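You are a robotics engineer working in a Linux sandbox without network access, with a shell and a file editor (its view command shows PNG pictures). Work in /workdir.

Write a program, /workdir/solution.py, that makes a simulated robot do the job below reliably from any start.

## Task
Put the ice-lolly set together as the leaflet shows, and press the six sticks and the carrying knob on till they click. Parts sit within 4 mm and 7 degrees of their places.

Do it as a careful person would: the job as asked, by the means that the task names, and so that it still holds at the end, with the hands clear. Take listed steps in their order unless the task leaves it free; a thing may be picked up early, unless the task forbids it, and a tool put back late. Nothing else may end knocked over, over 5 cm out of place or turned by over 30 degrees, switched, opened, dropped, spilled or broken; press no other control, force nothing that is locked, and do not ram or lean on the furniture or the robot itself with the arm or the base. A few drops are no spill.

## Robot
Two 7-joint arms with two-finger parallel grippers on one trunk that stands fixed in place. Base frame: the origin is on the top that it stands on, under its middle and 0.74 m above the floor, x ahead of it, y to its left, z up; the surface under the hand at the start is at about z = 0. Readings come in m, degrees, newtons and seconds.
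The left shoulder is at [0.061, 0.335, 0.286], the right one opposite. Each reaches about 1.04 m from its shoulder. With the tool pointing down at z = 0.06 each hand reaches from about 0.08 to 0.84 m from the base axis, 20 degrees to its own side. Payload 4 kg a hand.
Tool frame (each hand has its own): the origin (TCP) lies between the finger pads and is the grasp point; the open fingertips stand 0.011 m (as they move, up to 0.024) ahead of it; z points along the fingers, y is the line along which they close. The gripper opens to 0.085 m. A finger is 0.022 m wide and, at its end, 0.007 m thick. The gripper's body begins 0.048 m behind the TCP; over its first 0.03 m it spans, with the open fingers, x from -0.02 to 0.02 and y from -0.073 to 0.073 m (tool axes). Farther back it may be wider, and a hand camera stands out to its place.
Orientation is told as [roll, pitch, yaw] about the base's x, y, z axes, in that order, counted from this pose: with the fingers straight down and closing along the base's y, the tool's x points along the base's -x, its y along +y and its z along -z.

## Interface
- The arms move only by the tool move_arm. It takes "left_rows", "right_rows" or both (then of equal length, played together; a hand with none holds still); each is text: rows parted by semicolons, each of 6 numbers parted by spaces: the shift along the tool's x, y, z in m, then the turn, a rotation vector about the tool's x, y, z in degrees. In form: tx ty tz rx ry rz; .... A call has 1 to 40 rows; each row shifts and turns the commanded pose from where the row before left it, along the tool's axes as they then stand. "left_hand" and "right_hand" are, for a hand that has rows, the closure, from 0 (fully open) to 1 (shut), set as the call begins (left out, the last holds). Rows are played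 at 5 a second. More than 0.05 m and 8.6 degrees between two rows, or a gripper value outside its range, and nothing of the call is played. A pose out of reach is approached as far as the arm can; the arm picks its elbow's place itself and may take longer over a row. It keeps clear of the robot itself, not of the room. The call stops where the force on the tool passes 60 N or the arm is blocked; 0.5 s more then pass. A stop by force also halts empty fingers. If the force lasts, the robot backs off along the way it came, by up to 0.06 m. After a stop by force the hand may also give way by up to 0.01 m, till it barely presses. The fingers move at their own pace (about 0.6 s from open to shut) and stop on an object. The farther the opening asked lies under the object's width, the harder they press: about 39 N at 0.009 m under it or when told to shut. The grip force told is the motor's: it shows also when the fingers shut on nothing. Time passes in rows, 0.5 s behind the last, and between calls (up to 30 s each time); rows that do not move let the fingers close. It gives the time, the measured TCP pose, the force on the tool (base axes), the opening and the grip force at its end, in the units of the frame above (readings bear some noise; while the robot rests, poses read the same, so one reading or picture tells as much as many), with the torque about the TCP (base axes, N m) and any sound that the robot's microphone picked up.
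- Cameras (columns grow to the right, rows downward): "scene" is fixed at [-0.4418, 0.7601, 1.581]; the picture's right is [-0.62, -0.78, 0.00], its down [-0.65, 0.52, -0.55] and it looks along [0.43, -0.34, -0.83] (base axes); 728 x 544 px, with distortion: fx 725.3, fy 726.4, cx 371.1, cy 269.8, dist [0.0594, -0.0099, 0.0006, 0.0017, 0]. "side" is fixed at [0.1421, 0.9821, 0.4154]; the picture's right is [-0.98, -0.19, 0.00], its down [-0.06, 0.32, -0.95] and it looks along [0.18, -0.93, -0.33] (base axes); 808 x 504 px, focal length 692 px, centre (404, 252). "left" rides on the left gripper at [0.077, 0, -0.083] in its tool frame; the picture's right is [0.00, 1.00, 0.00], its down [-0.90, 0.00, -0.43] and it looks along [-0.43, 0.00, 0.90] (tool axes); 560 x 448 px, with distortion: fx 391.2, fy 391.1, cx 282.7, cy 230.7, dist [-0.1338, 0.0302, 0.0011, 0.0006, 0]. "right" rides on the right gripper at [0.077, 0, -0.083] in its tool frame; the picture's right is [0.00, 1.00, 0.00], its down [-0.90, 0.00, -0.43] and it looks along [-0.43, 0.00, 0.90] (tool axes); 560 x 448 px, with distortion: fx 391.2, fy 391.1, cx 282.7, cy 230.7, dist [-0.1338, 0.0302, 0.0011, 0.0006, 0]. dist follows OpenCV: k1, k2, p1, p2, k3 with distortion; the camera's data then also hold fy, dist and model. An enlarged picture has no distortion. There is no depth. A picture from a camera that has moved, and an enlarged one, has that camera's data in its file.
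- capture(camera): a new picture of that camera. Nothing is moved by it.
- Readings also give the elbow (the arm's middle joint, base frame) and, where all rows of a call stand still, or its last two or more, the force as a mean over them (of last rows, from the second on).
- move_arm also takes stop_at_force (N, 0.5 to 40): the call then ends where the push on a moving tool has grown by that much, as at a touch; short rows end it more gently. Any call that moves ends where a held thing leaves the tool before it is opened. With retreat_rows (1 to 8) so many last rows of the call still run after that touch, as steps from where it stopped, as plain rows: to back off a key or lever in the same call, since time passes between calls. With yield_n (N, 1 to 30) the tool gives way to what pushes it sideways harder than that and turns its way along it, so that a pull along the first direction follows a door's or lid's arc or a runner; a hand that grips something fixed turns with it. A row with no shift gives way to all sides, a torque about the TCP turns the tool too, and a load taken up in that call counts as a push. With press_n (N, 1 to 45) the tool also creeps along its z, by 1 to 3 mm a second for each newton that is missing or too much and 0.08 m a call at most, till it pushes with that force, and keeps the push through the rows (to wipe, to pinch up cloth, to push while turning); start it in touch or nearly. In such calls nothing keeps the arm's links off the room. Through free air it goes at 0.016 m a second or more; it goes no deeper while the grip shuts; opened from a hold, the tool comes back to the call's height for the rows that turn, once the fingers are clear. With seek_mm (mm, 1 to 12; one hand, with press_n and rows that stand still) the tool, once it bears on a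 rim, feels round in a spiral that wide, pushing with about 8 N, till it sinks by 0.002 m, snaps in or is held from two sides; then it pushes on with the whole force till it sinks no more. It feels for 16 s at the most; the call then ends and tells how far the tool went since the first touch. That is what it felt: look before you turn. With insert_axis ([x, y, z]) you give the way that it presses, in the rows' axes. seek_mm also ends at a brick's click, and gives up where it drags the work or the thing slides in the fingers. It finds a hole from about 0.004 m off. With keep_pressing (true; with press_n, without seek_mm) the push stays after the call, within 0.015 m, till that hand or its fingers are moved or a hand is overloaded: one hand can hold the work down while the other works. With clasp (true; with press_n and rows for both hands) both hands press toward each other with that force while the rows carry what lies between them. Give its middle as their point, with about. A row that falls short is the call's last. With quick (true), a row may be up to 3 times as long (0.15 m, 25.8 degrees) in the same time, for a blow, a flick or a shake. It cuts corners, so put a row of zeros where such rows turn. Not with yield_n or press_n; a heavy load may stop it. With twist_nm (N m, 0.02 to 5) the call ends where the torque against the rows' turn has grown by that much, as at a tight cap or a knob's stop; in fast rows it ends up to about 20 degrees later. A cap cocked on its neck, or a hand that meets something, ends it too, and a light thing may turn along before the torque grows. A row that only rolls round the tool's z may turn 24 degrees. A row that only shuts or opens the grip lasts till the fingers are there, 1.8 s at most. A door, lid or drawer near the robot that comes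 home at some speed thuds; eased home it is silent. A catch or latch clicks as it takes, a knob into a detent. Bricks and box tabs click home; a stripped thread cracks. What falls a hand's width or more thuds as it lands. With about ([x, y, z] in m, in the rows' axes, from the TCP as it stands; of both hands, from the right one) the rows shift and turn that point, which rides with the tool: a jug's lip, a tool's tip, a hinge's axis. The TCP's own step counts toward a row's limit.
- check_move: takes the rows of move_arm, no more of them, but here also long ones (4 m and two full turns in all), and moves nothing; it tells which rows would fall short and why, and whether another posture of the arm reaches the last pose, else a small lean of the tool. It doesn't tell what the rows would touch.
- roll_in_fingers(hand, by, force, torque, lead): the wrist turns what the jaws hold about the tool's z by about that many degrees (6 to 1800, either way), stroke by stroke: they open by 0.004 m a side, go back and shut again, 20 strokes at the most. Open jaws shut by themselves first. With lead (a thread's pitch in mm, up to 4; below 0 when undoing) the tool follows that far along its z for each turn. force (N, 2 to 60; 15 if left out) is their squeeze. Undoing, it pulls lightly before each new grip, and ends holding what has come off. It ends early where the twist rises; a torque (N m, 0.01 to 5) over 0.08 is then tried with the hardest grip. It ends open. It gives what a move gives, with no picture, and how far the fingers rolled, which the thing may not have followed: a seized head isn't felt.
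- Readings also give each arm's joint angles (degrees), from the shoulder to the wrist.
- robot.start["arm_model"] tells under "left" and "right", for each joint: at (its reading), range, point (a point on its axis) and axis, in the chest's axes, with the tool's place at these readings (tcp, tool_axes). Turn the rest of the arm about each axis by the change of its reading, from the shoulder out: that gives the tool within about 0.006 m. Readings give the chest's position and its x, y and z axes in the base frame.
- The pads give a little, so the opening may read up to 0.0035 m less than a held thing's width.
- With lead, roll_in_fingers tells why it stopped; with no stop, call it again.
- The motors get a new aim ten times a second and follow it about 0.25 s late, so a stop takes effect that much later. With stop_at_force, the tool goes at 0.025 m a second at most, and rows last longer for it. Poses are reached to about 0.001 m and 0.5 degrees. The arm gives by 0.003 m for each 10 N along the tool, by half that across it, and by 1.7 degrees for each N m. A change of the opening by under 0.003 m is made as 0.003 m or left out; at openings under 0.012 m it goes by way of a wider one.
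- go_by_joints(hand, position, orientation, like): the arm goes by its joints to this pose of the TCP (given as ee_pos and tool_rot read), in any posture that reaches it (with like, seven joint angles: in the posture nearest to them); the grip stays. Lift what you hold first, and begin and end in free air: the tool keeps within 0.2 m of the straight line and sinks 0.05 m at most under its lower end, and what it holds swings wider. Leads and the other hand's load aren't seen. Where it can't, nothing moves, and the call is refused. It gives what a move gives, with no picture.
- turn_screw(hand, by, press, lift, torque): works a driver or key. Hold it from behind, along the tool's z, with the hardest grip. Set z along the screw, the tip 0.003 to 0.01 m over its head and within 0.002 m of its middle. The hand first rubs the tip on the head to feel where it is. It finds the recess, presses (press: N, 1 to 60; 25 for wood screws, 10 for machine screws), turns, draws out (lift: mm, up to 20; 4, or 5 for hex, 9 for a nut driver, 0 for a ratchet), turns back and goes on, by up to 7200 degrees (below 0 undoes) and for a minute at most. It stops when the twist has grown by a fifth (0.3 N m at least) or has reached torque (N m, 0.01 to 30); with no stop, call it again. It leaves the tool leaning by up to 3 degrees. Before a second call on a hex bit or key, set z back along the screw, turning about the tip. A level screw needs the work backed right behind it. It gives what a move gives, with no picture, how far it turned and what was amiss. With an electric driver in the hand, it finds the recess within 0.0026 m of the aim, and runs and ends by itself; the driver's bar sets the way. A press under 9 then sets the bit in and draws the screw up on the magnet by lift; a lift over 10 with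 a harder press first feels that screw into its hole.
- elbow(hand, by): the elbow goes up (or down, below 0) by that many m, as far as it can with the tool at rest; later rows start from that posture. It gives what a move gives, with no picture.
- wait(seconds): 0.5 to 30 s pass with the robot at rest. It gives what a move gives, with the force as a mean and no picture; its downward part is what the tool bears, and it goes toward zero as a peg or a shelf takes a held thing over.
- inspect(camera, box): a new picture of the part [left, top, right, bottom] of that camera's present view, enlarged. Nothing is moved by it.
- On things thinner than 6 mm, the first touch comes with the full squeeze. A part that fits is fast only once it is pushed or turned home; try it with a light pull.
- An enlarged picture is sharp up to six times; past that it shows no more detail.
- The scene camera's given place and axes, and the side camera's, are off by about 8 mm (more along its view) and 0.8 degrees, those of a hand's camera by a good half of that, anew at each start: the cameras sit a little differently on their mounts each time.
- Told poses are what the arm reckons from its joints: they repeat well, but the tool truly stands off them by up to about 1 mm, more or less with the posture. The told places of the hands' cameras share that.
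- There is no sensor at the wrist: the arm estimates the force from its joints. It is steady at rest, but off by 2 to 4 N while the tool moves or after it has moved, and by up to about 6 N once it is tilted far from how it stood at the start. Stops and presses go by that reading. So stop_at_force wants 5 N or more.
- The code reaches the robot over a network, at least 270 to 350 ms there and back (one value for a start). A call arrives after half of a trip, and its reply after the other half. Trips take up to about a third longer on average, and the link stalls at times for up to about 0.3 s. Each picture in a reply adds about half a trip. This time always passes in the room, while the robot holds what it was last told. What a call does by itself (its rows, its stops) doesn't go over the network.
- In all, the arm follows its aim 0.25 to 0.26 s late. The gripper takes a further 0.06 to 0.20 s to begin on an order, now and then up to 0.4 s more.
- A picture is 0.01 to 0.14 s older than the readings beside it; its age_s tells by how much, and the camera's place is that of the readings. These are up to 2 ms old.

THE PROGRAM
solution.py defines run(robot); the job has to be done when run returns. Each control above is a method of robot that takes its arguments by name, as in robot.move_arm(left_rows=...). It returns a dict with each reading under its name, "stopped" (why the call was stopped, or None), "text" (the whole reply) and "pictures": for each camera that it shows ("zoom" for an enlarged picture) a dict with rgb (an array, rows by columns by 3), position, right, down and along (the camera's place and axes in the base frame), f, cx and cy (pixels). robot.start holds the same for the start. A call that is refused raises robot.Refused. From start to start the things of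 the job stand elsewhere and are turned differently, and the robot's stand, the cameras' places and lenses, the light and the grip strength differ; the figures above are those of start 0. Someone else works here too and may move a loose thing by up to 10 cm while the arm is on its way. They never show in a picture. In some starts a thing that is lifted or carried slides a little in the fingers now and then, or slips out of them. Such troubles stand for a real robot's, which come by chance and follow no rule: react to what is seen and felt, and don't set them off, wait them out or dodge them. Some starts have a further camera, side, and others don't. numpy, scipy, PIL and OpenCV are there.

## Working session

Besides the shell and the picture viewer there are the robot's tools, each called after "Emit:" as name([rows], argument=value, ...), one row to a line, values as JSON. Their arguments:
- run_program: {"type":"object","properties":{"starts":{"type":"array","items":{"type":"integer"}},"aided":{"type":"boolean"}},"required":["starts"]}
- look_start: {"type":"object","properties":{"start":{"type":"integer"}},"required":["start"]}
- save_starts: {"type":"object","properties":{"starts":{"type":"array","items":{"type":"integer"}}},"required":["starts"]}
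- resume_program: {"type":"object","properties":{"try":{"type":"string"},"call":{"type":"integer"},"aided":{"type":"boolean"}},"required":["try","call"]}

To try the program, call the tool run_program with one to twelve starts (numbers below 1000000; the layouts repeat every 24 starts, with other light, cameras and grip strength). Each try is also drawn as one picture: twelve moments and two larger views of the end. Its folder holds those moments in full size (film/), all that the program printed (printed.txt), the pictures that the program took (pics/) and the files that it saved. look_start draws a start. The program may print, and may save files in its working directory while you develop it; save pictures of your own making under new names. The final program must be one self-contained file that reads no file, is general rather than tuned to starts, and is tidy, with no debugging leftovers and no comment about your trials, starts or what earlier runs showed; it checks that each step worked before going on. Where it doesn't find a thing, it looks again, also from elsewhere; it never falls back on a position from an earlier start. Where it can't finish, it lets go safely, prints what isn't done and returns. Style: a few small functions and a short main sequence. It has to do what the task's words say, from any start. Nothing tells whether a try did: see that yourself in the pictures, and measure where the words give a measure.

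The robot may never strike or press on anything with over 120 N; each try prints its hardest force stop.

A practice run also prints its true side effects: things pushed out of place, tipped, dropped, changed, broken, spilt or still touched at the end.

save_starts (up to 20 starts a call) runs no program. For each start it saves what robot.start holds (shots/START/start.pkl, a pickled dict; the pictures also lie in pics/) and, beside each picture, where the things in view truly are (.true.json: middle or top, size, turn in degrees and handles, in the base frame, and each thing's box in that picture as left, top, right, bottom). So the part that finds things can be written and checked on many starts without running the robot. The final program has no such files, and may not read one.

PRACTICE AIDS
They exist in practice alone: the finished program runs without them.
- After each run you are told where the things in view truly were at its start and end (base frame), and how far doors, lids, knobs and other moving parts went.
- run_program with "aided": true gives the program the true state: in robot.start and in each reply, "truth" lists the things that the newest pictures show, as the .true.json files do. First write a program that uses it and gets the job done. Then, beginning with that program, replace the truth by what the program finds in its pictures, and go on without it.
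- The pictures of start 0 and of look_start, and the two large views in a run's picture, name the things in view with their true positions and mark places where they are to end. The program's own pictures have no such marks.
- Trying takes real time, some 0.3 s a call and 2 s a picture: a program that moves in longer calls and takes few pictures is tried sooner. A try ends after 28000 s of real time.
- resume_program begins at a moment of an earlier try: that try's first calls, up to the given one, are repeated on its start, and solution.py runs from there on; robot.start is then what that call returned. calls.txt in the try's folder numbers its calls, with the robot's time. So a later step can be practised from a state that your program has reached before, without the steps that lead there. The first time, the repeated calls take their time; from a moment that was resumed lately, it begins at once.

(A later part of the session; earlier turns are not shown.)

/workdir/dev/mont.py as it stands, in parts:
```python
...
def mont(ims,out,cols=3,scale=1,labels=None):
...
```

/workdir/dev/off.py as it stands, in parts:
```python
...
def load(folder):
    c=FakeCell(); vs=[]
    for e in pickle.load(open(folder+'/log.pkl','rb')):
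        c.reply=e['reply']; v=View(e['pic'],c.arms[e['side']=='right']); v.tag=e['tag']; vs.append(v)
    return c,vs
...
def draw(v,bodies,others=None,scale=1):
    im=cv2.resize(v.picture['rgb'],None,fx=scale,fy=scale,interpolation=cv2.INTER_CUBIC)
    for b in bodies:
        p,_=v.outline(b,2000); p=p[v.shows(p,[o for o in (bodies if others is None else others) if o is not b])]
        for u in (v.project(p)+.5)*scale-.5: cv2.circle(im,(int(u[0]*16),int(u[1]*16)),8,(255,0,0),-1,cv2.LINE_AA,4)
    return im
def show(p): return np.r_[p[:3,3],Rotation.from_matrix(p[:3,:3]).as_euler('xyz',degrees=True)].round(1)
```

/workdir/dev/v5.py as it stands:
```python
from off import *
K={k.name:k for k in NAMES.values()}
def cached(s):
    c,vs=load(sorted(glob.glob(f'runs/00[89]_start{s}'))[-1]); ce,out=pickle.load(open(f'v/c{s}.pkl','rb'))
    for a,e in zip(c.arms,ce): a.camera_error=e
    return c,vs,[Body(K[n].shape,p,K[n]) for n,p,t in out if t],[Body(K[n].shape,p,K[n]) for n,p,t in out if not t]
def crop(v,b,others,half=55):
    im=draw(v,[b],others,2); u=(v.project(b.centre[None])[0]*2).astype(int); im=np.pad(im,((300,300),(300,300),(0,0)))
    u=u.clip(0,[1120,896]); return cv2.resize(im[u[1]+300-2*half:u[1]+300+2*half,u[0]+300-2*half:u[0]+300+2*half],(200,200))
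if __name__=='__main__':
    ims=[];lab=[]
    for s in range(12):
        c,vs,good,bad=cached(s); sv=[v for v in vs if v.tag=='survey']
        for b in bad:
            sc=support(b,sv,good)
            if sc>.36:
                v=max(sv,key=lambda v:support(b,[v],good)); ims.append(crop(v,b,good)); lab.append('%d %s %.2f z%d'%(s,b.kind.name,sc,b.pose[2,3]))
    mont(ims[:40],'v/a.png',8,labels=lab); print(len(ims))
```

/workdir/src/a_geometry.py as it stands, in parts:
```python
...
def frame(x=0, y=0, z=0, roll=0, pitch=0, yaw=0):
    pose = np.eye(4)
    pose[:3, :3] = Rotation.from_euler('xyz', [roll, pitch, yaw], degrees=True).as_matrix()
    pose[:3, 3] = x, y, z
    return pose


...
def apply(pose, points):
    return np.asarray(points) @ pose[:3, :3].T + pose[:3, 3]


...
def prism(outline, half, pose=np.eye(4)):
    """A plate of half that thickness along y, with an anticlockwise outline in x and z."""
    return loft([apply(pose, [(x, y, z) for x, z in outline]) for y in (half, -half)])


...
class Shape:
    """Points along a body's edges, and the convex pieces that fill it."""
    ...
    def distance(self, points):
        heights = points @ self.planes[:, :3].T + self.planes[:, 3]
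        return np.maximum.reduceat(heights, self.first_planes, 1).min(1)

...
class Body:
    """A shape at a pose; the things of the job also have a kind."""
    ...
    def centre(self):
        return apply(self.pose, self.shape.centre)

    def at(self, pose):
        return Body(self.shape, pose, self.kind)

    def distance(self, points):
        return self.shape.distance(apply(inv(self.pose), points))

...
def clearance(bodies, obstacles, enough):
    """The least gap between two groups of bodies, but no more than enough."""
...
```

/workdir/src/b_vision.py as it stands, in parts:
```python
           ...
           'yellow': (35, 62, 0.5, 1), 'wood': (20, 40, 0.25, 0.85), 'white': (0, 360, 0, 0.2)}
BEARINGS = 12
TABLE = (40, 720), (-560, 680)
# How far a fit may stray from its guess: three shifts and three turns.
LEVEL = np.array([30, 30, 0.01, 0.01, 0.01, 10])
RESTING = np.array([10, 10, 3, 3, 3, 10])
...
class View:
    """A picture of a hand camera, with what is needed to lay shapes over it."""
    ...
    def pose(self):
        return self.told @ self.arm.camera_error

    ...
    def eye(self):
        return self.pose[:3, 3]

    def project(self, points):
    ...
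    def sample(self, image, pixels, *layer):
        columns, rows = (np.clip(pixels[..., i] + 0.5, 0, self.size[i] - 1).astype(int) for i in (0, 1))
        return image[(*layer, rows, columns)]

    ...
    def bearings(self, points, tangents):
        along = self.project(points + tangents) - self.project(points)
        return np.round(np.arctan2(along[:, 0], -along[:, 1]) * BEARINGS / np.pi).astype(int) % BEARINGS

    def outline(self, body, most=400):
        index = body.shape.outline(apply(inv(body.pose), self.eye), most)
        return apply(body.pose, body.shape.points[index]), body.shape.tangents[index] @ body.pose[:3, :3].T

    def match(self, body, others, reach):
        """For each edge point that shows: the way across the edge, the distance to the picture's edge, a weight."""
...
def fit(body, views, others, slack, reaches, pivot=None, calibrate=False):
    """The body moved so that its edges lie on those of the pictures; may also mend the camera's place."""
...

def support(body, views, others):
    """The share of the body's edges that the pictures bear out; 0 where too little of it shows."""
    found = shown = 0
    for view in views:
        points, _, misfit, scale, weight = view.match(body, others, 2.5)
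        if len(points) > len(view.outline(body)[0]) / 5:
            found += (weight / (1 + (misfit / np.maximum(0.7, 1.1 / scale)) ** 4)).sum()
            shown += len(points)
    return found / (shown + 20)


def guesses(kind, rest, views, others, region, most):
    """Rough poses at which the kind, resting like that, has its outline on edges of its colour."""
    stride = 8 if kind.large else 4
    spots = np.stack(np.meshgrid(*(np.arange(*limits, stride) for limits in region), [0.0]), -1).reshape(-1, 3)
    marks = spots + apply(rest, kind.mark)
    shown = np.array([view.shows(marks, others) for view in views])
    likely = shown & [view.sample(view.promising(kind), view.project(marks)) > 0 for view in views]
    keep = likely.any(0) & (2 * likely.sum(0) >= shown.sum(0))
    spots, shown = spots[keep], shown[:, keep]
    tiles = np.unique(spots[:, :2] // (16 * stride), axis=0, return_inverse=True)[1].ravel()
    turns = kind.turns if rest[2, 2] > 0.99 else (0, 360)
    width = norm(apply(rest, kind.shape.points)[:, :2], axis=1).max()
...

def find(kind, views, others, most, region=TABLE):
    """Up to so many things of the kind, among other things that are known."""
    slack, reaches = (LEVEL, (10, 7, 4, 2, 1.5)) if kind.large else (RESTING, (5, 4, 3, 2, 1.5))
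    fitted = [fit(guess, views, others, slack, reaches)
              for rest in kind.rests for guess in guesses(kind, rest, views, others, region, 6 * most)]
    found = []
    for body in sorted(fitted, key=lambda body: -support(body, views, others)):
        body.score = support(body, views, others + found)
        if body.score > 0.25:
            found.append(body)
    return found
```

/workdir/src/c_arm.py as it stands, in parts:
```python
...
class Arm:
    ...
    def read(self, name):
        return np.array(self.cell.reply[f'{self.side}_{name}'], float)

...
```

View /workdir/v/a.png

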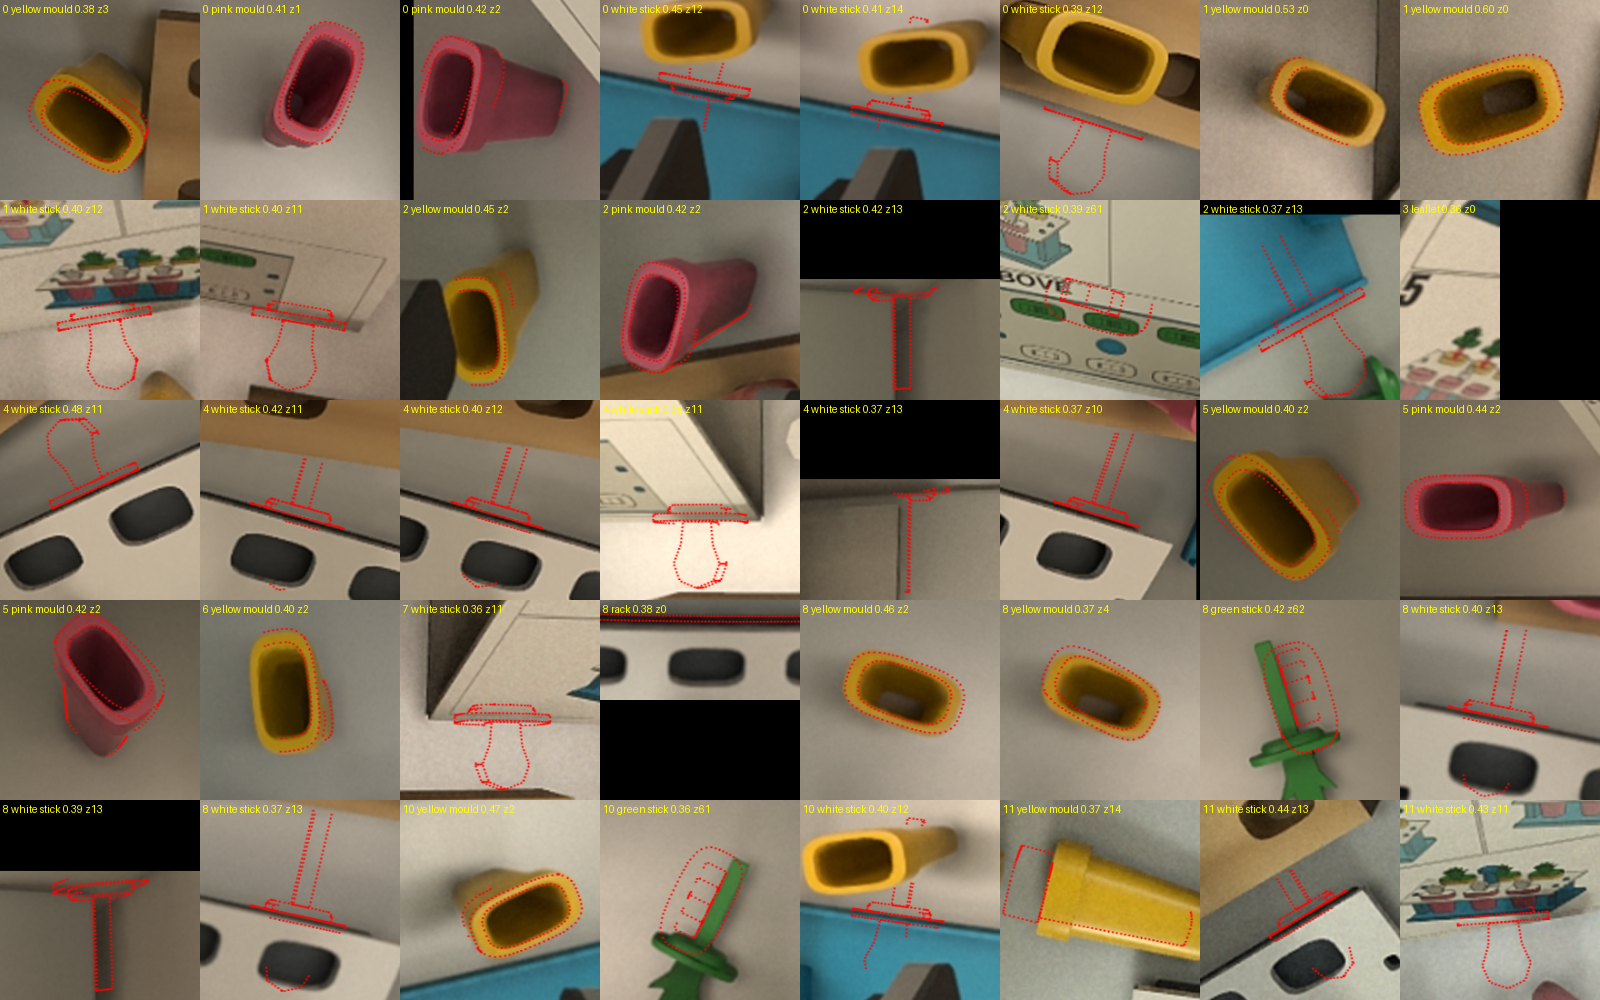

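```bash
cd /workdir; cat > dev/v6.py <<'E'
from v5 import *
import collections, scipy.linalg
def sup(body,views,others,power,reg):
    A=np.zeros((3,3));B=np.zeros((3,3))
    tot=0
    num=np.zeros(3);den=np.zeros(3)
    for view in views:
        points, across, misfit, scale, weight = view.match(body, others, 2.5)
        if len(points) > len(view.outline(body)[0]) / 5:
            g=weight**power/(1+(misfit/np.maximum(.7,1.1/scale))**4)
            n=across@body.pose[:3,:3]
            A+=(n.T*g)@n; B+=n.T@n; tot+=len(g)
            num+=g@n**2; den+=(n**2).sum(0)
    if not tot: return 0,0,0
    k=np.argsort(den)[1:]
    w,V=np.linalg.eigh(B); V=V[:,1:]
    return np.trace(A)/(tot+20),(num/(den+reg))[k].min(),scipy.linalg.eigvalsh(V.T@A@V,V.T@B@V+reg*np.eye(2))[0]
def plausible(b,others):
    up=b.pose[2,2]>.9
    riv=[o for o in others if not(up and 'block' in o.kind.name)]
    return b.kind.large or (clearance([b],riv,0)>-3 and all(o.distance(b.centre[None])[0]>0 for o in riv if not o.kind.large) and (not up or b.pose[2,3]<12 or clearance([b],others,5)<5))
R=collections.defaultdict(list)
for s in range(12):
    c,vs,good,bad=cached(s); sv=[v for v in vs if v.tag=='survey']
    for b in good[1:]+bad:
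        t=any(b is g for g in good); o=[g for g in good if g is not b]
        p=plausible(b,o)
        if t and not p: print('implausible true',s,b.kind.name,show(b.pose))
        if p: R[b.kind.name,t].append(np.r_[sup(b,sv,o,1,15),sup(b,sv,o,.5,15)])
for (n,t),a in sorted(R.items()):
    a=np.array(a); print(n.ljust(13),t,len(a),a.min(0) if t else a.max(0),np.median(a,0) if t else '')
E
python3 dev/v6.py
```

```text
implausible true 11 yellow mould [522.5 382.7  -0.3  -0.9  -0.1 173.2]
implausible true 11 yellow mould [522.6 381.    2.9   0.5   0.2 173.2]
green stick   False 11 [0.42 0.15 0.15 0.45 0.17 0.16] 
green stick   True 36 [0.35 0.31 0.32 0.43 0.39 0.39] [0.46 0.4  0.4  0.54 0.48 0.48]
knob          False 3 [0.28 0.18 0.18 0.32 0.2  0.2 ] 
knob          True 12 [0.52 0.44 0.44 0.57 0.5  0.49] [0.58 0.51 0.51 0.64 0.57 0.57]
leaflet       False 2 [0.36 0.17 0.17 0.39 0.2  0.2 ] 
leaflet       True 12 [0.35 0.14 0.14 0.39 0.16 0.16] [0.47 0.21 0.21 0.51 0.23 0.23]
mould block   True 12 [0.66 0.5  0.49 0.69 0.53 0.52] [0.77 0.66 0.66 0.81 0.69 0.69]
pink mould    True 36 [0.55 0.41 0.42 0.59 0.48 0.47] [0.68 0.58 0.56 0.73 0.63 0.62]
rack          False 5 [0.38 0.26 0.23 0.38 0.3  0.27] 
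rack          True 12 [0.63 0.5  0.5  0.66 0.55 0.56] [0.67 0.57 0.57 0.71 0.62 0.61]
stick block   False 5 [0.24 0.08 0.08 0.26 0.11 0.11] 
stick block   True 12 [0.53 0.42 0.42 0.56 0.45 0.45] [0.58 0.48 0.48 0.6  0.5  0.5 ]
white stick   False 59 [0.48 0.29 0.28 0.51 0.35 0.34] 
white stick   True 36 [0.43 0.37 0.37 0.5  0.44 0.44] [0.54 0.45 0.46 0.6  0.51 0.53]
yellow mould  False 1 [0.33 0.19 0.2  0.37 0.21 0.22] 
yellow mould  True 34 [0.45 0.27 0.27 0.5  0.33 0.33] [0.62 0.55 0.54 0.67 0.6  0.58]
```

```bash
cd /workdir; cat > dev/v7.py <<'E'
from v5 import *
c,vs,good,bad=cached(1); b=[g for g in good if g.kind is LEAFLET][0]; b=b.at(frame(453.5,70))
st=pickle.load(open('shots/1/start.pkl','rb')); c.reply=st
ex=[View(st['pictures'][a.side],a) for a in c.arms]
mont([draw(v,[b],scale=1.4) for v in (vs[0],vs[3],vs[8],ex[1])],'v/a.png',2)
E
python3 dev/v7.py
```

```text
(no output)
```

View /workdir/v/a.png

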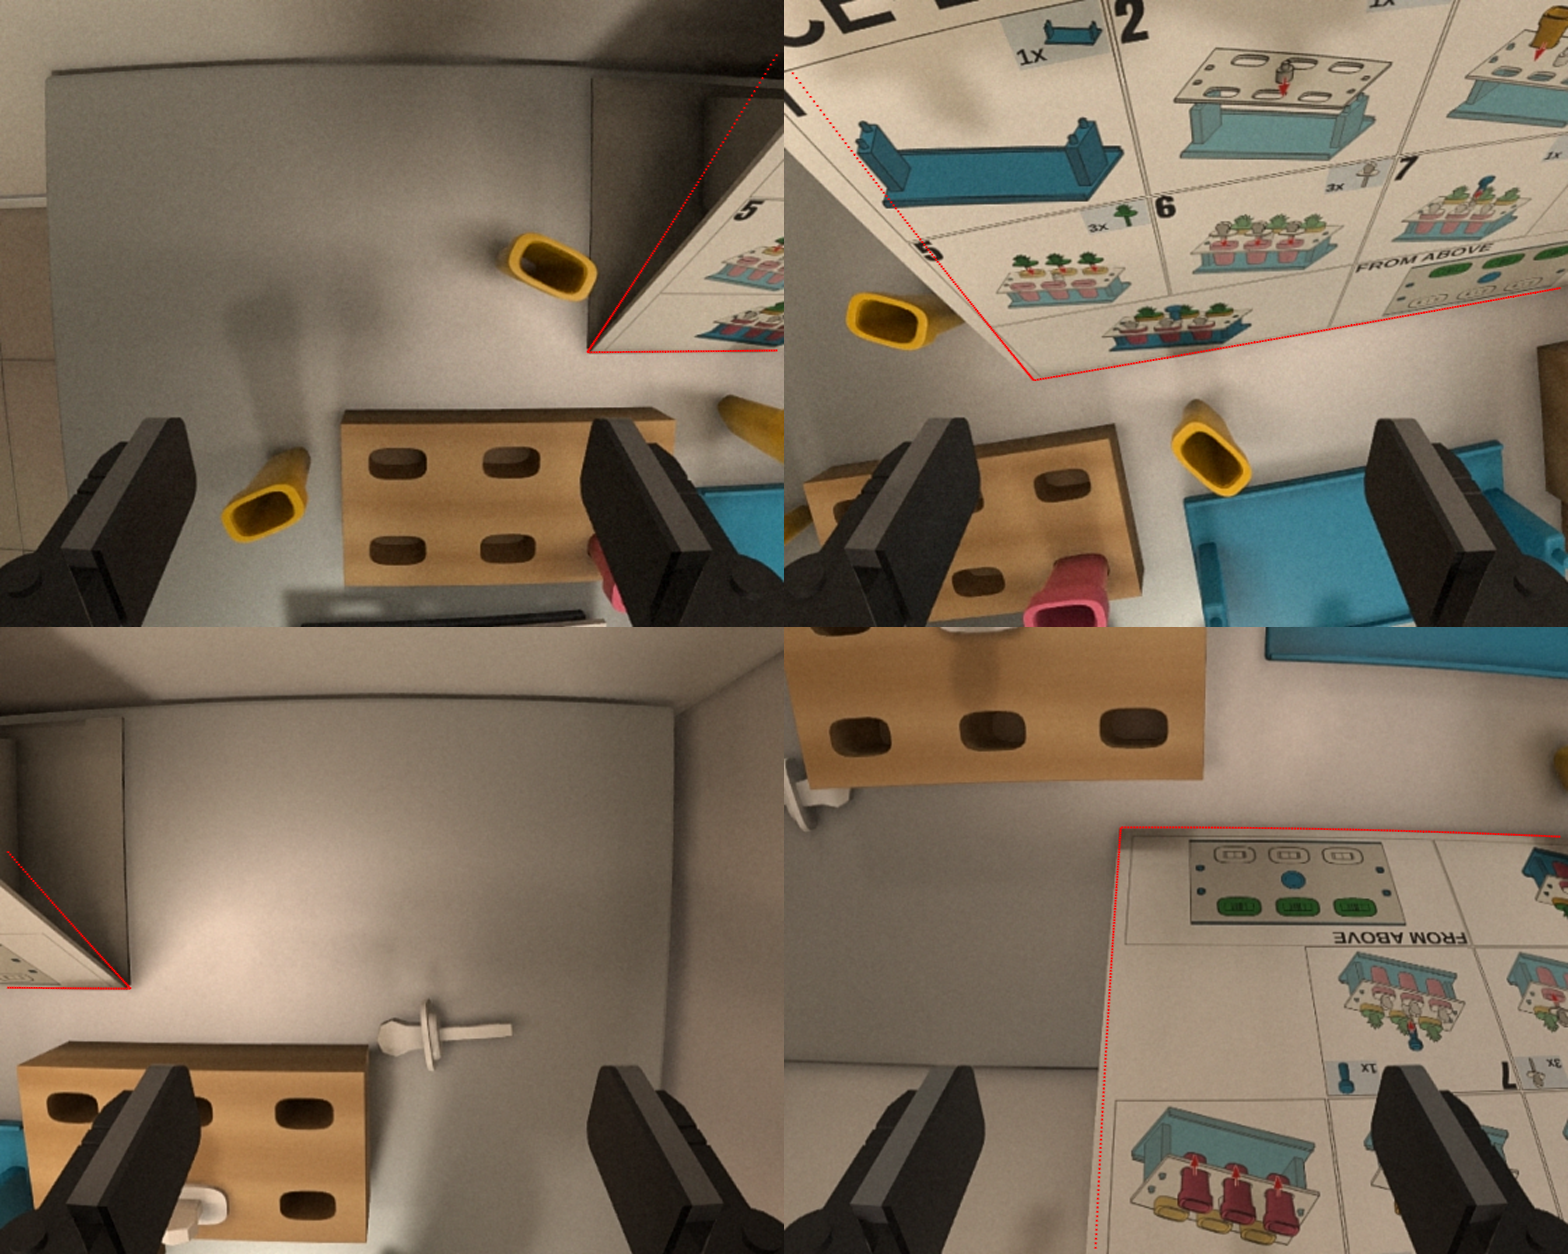

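```bash
cd /workdir; python3 - <<'E'
s=open('src/b_vision.py').read()
a=s.index('def support'); b=s.index('def guesses')
s=s[:a]+'''def support(body, views, others):
    """The share of the body's edges that the pictures bear out, for the direction that fares worst."""
    found, shown = np.zeros(3), np.zeros(3)
    for view in views:
        points, across, misfit, scale, weight = view.match(body, others, 2.5)
        if len(points) > len(view.outline(body)[0]) / 5:
            shares = (across @ body.pose[:3, :3]) ** 2
            found += np.sqrt(weight) / (1 + (misfit / np.maximum(0.7, 1.1 / scale)) ** 4) @ shares
            shown += shares.sum(0)
    return (found / (shown + 15))[np.argsort(shown)[1:]].min()


def plausible(body, others):
    """Whether the body could be there: not inside another thing, and not afloat."""
    upright = body.pose[2, 2] > 0.9
    rivals = [other for other in others if other.kind and not (upright and other.kind in (MOULD_BLOCK, STICK_BLOCK))]
    if any(other.distance(body.centre[None])[0] < 0 for other in rivals) or clearance([body], rivals, 0) < -4:
        return False
    return body.kind.large or apply(body.pose, body.shape.probes)[:, 2].min() < 6 or clearance([body], others, 5) < 5


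'''+s[b:]
a=s.index('def find(')
s=s[:a]+'''def find(kind, views, others, most, region=TABLE):
    """Up to so many things of the kind, among other things that are known."""
    slack, reaches = (LEVEL, (10, 7, 4, 2, 1.5)) if kind.large else (RESTING, (5, 4, 3, 2, 1.5))
    fitted = [fit(guess, views, others, slack, reaches)
              for rest in kind.rests for guess in guesses(kind, rest, views, others, region, 4 + 4 * most)]
    found = []
    for body in sorted(fitted, key=lambda body: -support(body, views, others)):
        if len(found) < most and plausible(body, others + found) and support(body, views, others + found) > LIKELY:
            found.append(body)
    return found


def find_wall(views, axis, places, span):
    """Where along the axis the table ends, taken as the longest straight edge across it."""
    scores = np.zeros(len(places))
    for (i, place), view in product(enumerate(places), views):
        points = np.zeros((60, 3))
        points[:, axis], points[:, 1 - axis] = place, np.linspace(*span, 60)
        pixels = view.project(points)
        strength = view.sample(view.edges, pixels, view.bearings(points, np.eye(3)[1 - axis]))
        scores[i] += (strength * view.sample(view.unhidden, pixels)).sum()
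    scores = np.convolve(scores, np.ones(3), 'same')
    return places[np.argmax(scores > 0.7 * scores.max())]


'''
s=s.replace("BEARINGS = 12\n","BEARINGS = 12\nLIKELY = 0.25  # the least support for a thing to count as seen\n")
s=s.replace('''        columns, rows = (np.clip(pixels[..., i] + 0.5, 0, self.size[i] - 1).astype(int) for i in (0, 1))
        return image[(*layer, rows, columns)]''','''        whole = np.minimum(np.maximum((pixels + 0.5).astype(np.int32), 0), self.size - 1)
        return image[(*layer, whole[..., 1], whole[..., 0])]''')
open('src/b_vision.py','w').write(s)
E
cat > dev/v7.py <<'E'
from v5 import *
for s in (1,3,6,9):
    c,vs,good,bad=cached(s); b=[g for g in good if g.kind is LEAFLET][0]; out=[]
    for run in range(110,160,5):
        e,p=prism([(0,0),(192,0),(run,265)],210); sh=Shape([(e[(e[:,2:,0]<-.5).any(1)],p)])
        f=fit(Body(sh,b.pose,LEAFLET),vs,[g for g in good if g is not b],LEVEL,(10,7,4,2,1.5)); out.append((round(support(f,vs,[]),2),run,show(f.pose)))
    print(s,[o[0] for o in out],max(out,key=lambda o:o[0]))
for s in range(12):
    c,vs,good,bad=cached(s); sv=[v for v in vs if v.tag=='survey']
    print(s,find_wall(sv,0,np.arange(600,780,1),(-450,600)),find_wall(sv,1,np.arange(-480,-660,-1),(100,620)),end='; ')
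E
python3 dev/v7.py
```

```text
1 [np.float64(0.25), np.float64(0.25), np.float64(0.26), np.float64(0.26), np.float64(0.28), np.float64(0.3), np.float64(0.32), np.float64(0.38), np.float64(0.54), np.float64(0.52)] (np.float64(0.54), 150, array([454.7,  68.1,   0. ,   0. ,   0. ,   0.2]))
3 [np.float64(0.14), np.float64(0.15), np.float64(0.16), np.float64(0.17), np.float64(0.19), np.float64(0.2), np.float64(0.21), np.float64(0.22), np.float64(0.23), np.float64(0.22)] (np.float64(0.23), 150, array([516.5, -25.7,   0. ,   0. ,   0. ,   1.1]))
6 [np.float64(0.18), np.float64(0.19), np.float64(0.2), np.float64(0.22), np.float64(0.24), np.float64(0.27), np.float64(0.36), np.float64(0.48), np.float64(0.4), np.float64(0.49)] (np.float64(0.49), 155, array([504.3,  68.6,   0. ,   0. ,   0. ,  -0.1]))
9 [np.float64(0.18), np.float64(0.19), np.float64(0.2), np.float64(0.22), np.float64(0.27), np.float64(0.29), np.float64(0.36), np.float64(0.45), np.float64(0.49), np.float64(0.29)] (np.float64(0.49), 150, array([496.2,  22.6,   0. ,  -0. ,   0. ,   4.3]))
0 652 -524; 1 650 -525; 2 699 -524; 3 664 -524; 4 699 -575; 5 660 -524; 6 648 -524; 7 699 -525; 8 698 -524; 9 698 -574; 10 699 -575; 11 649 -525; 
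```

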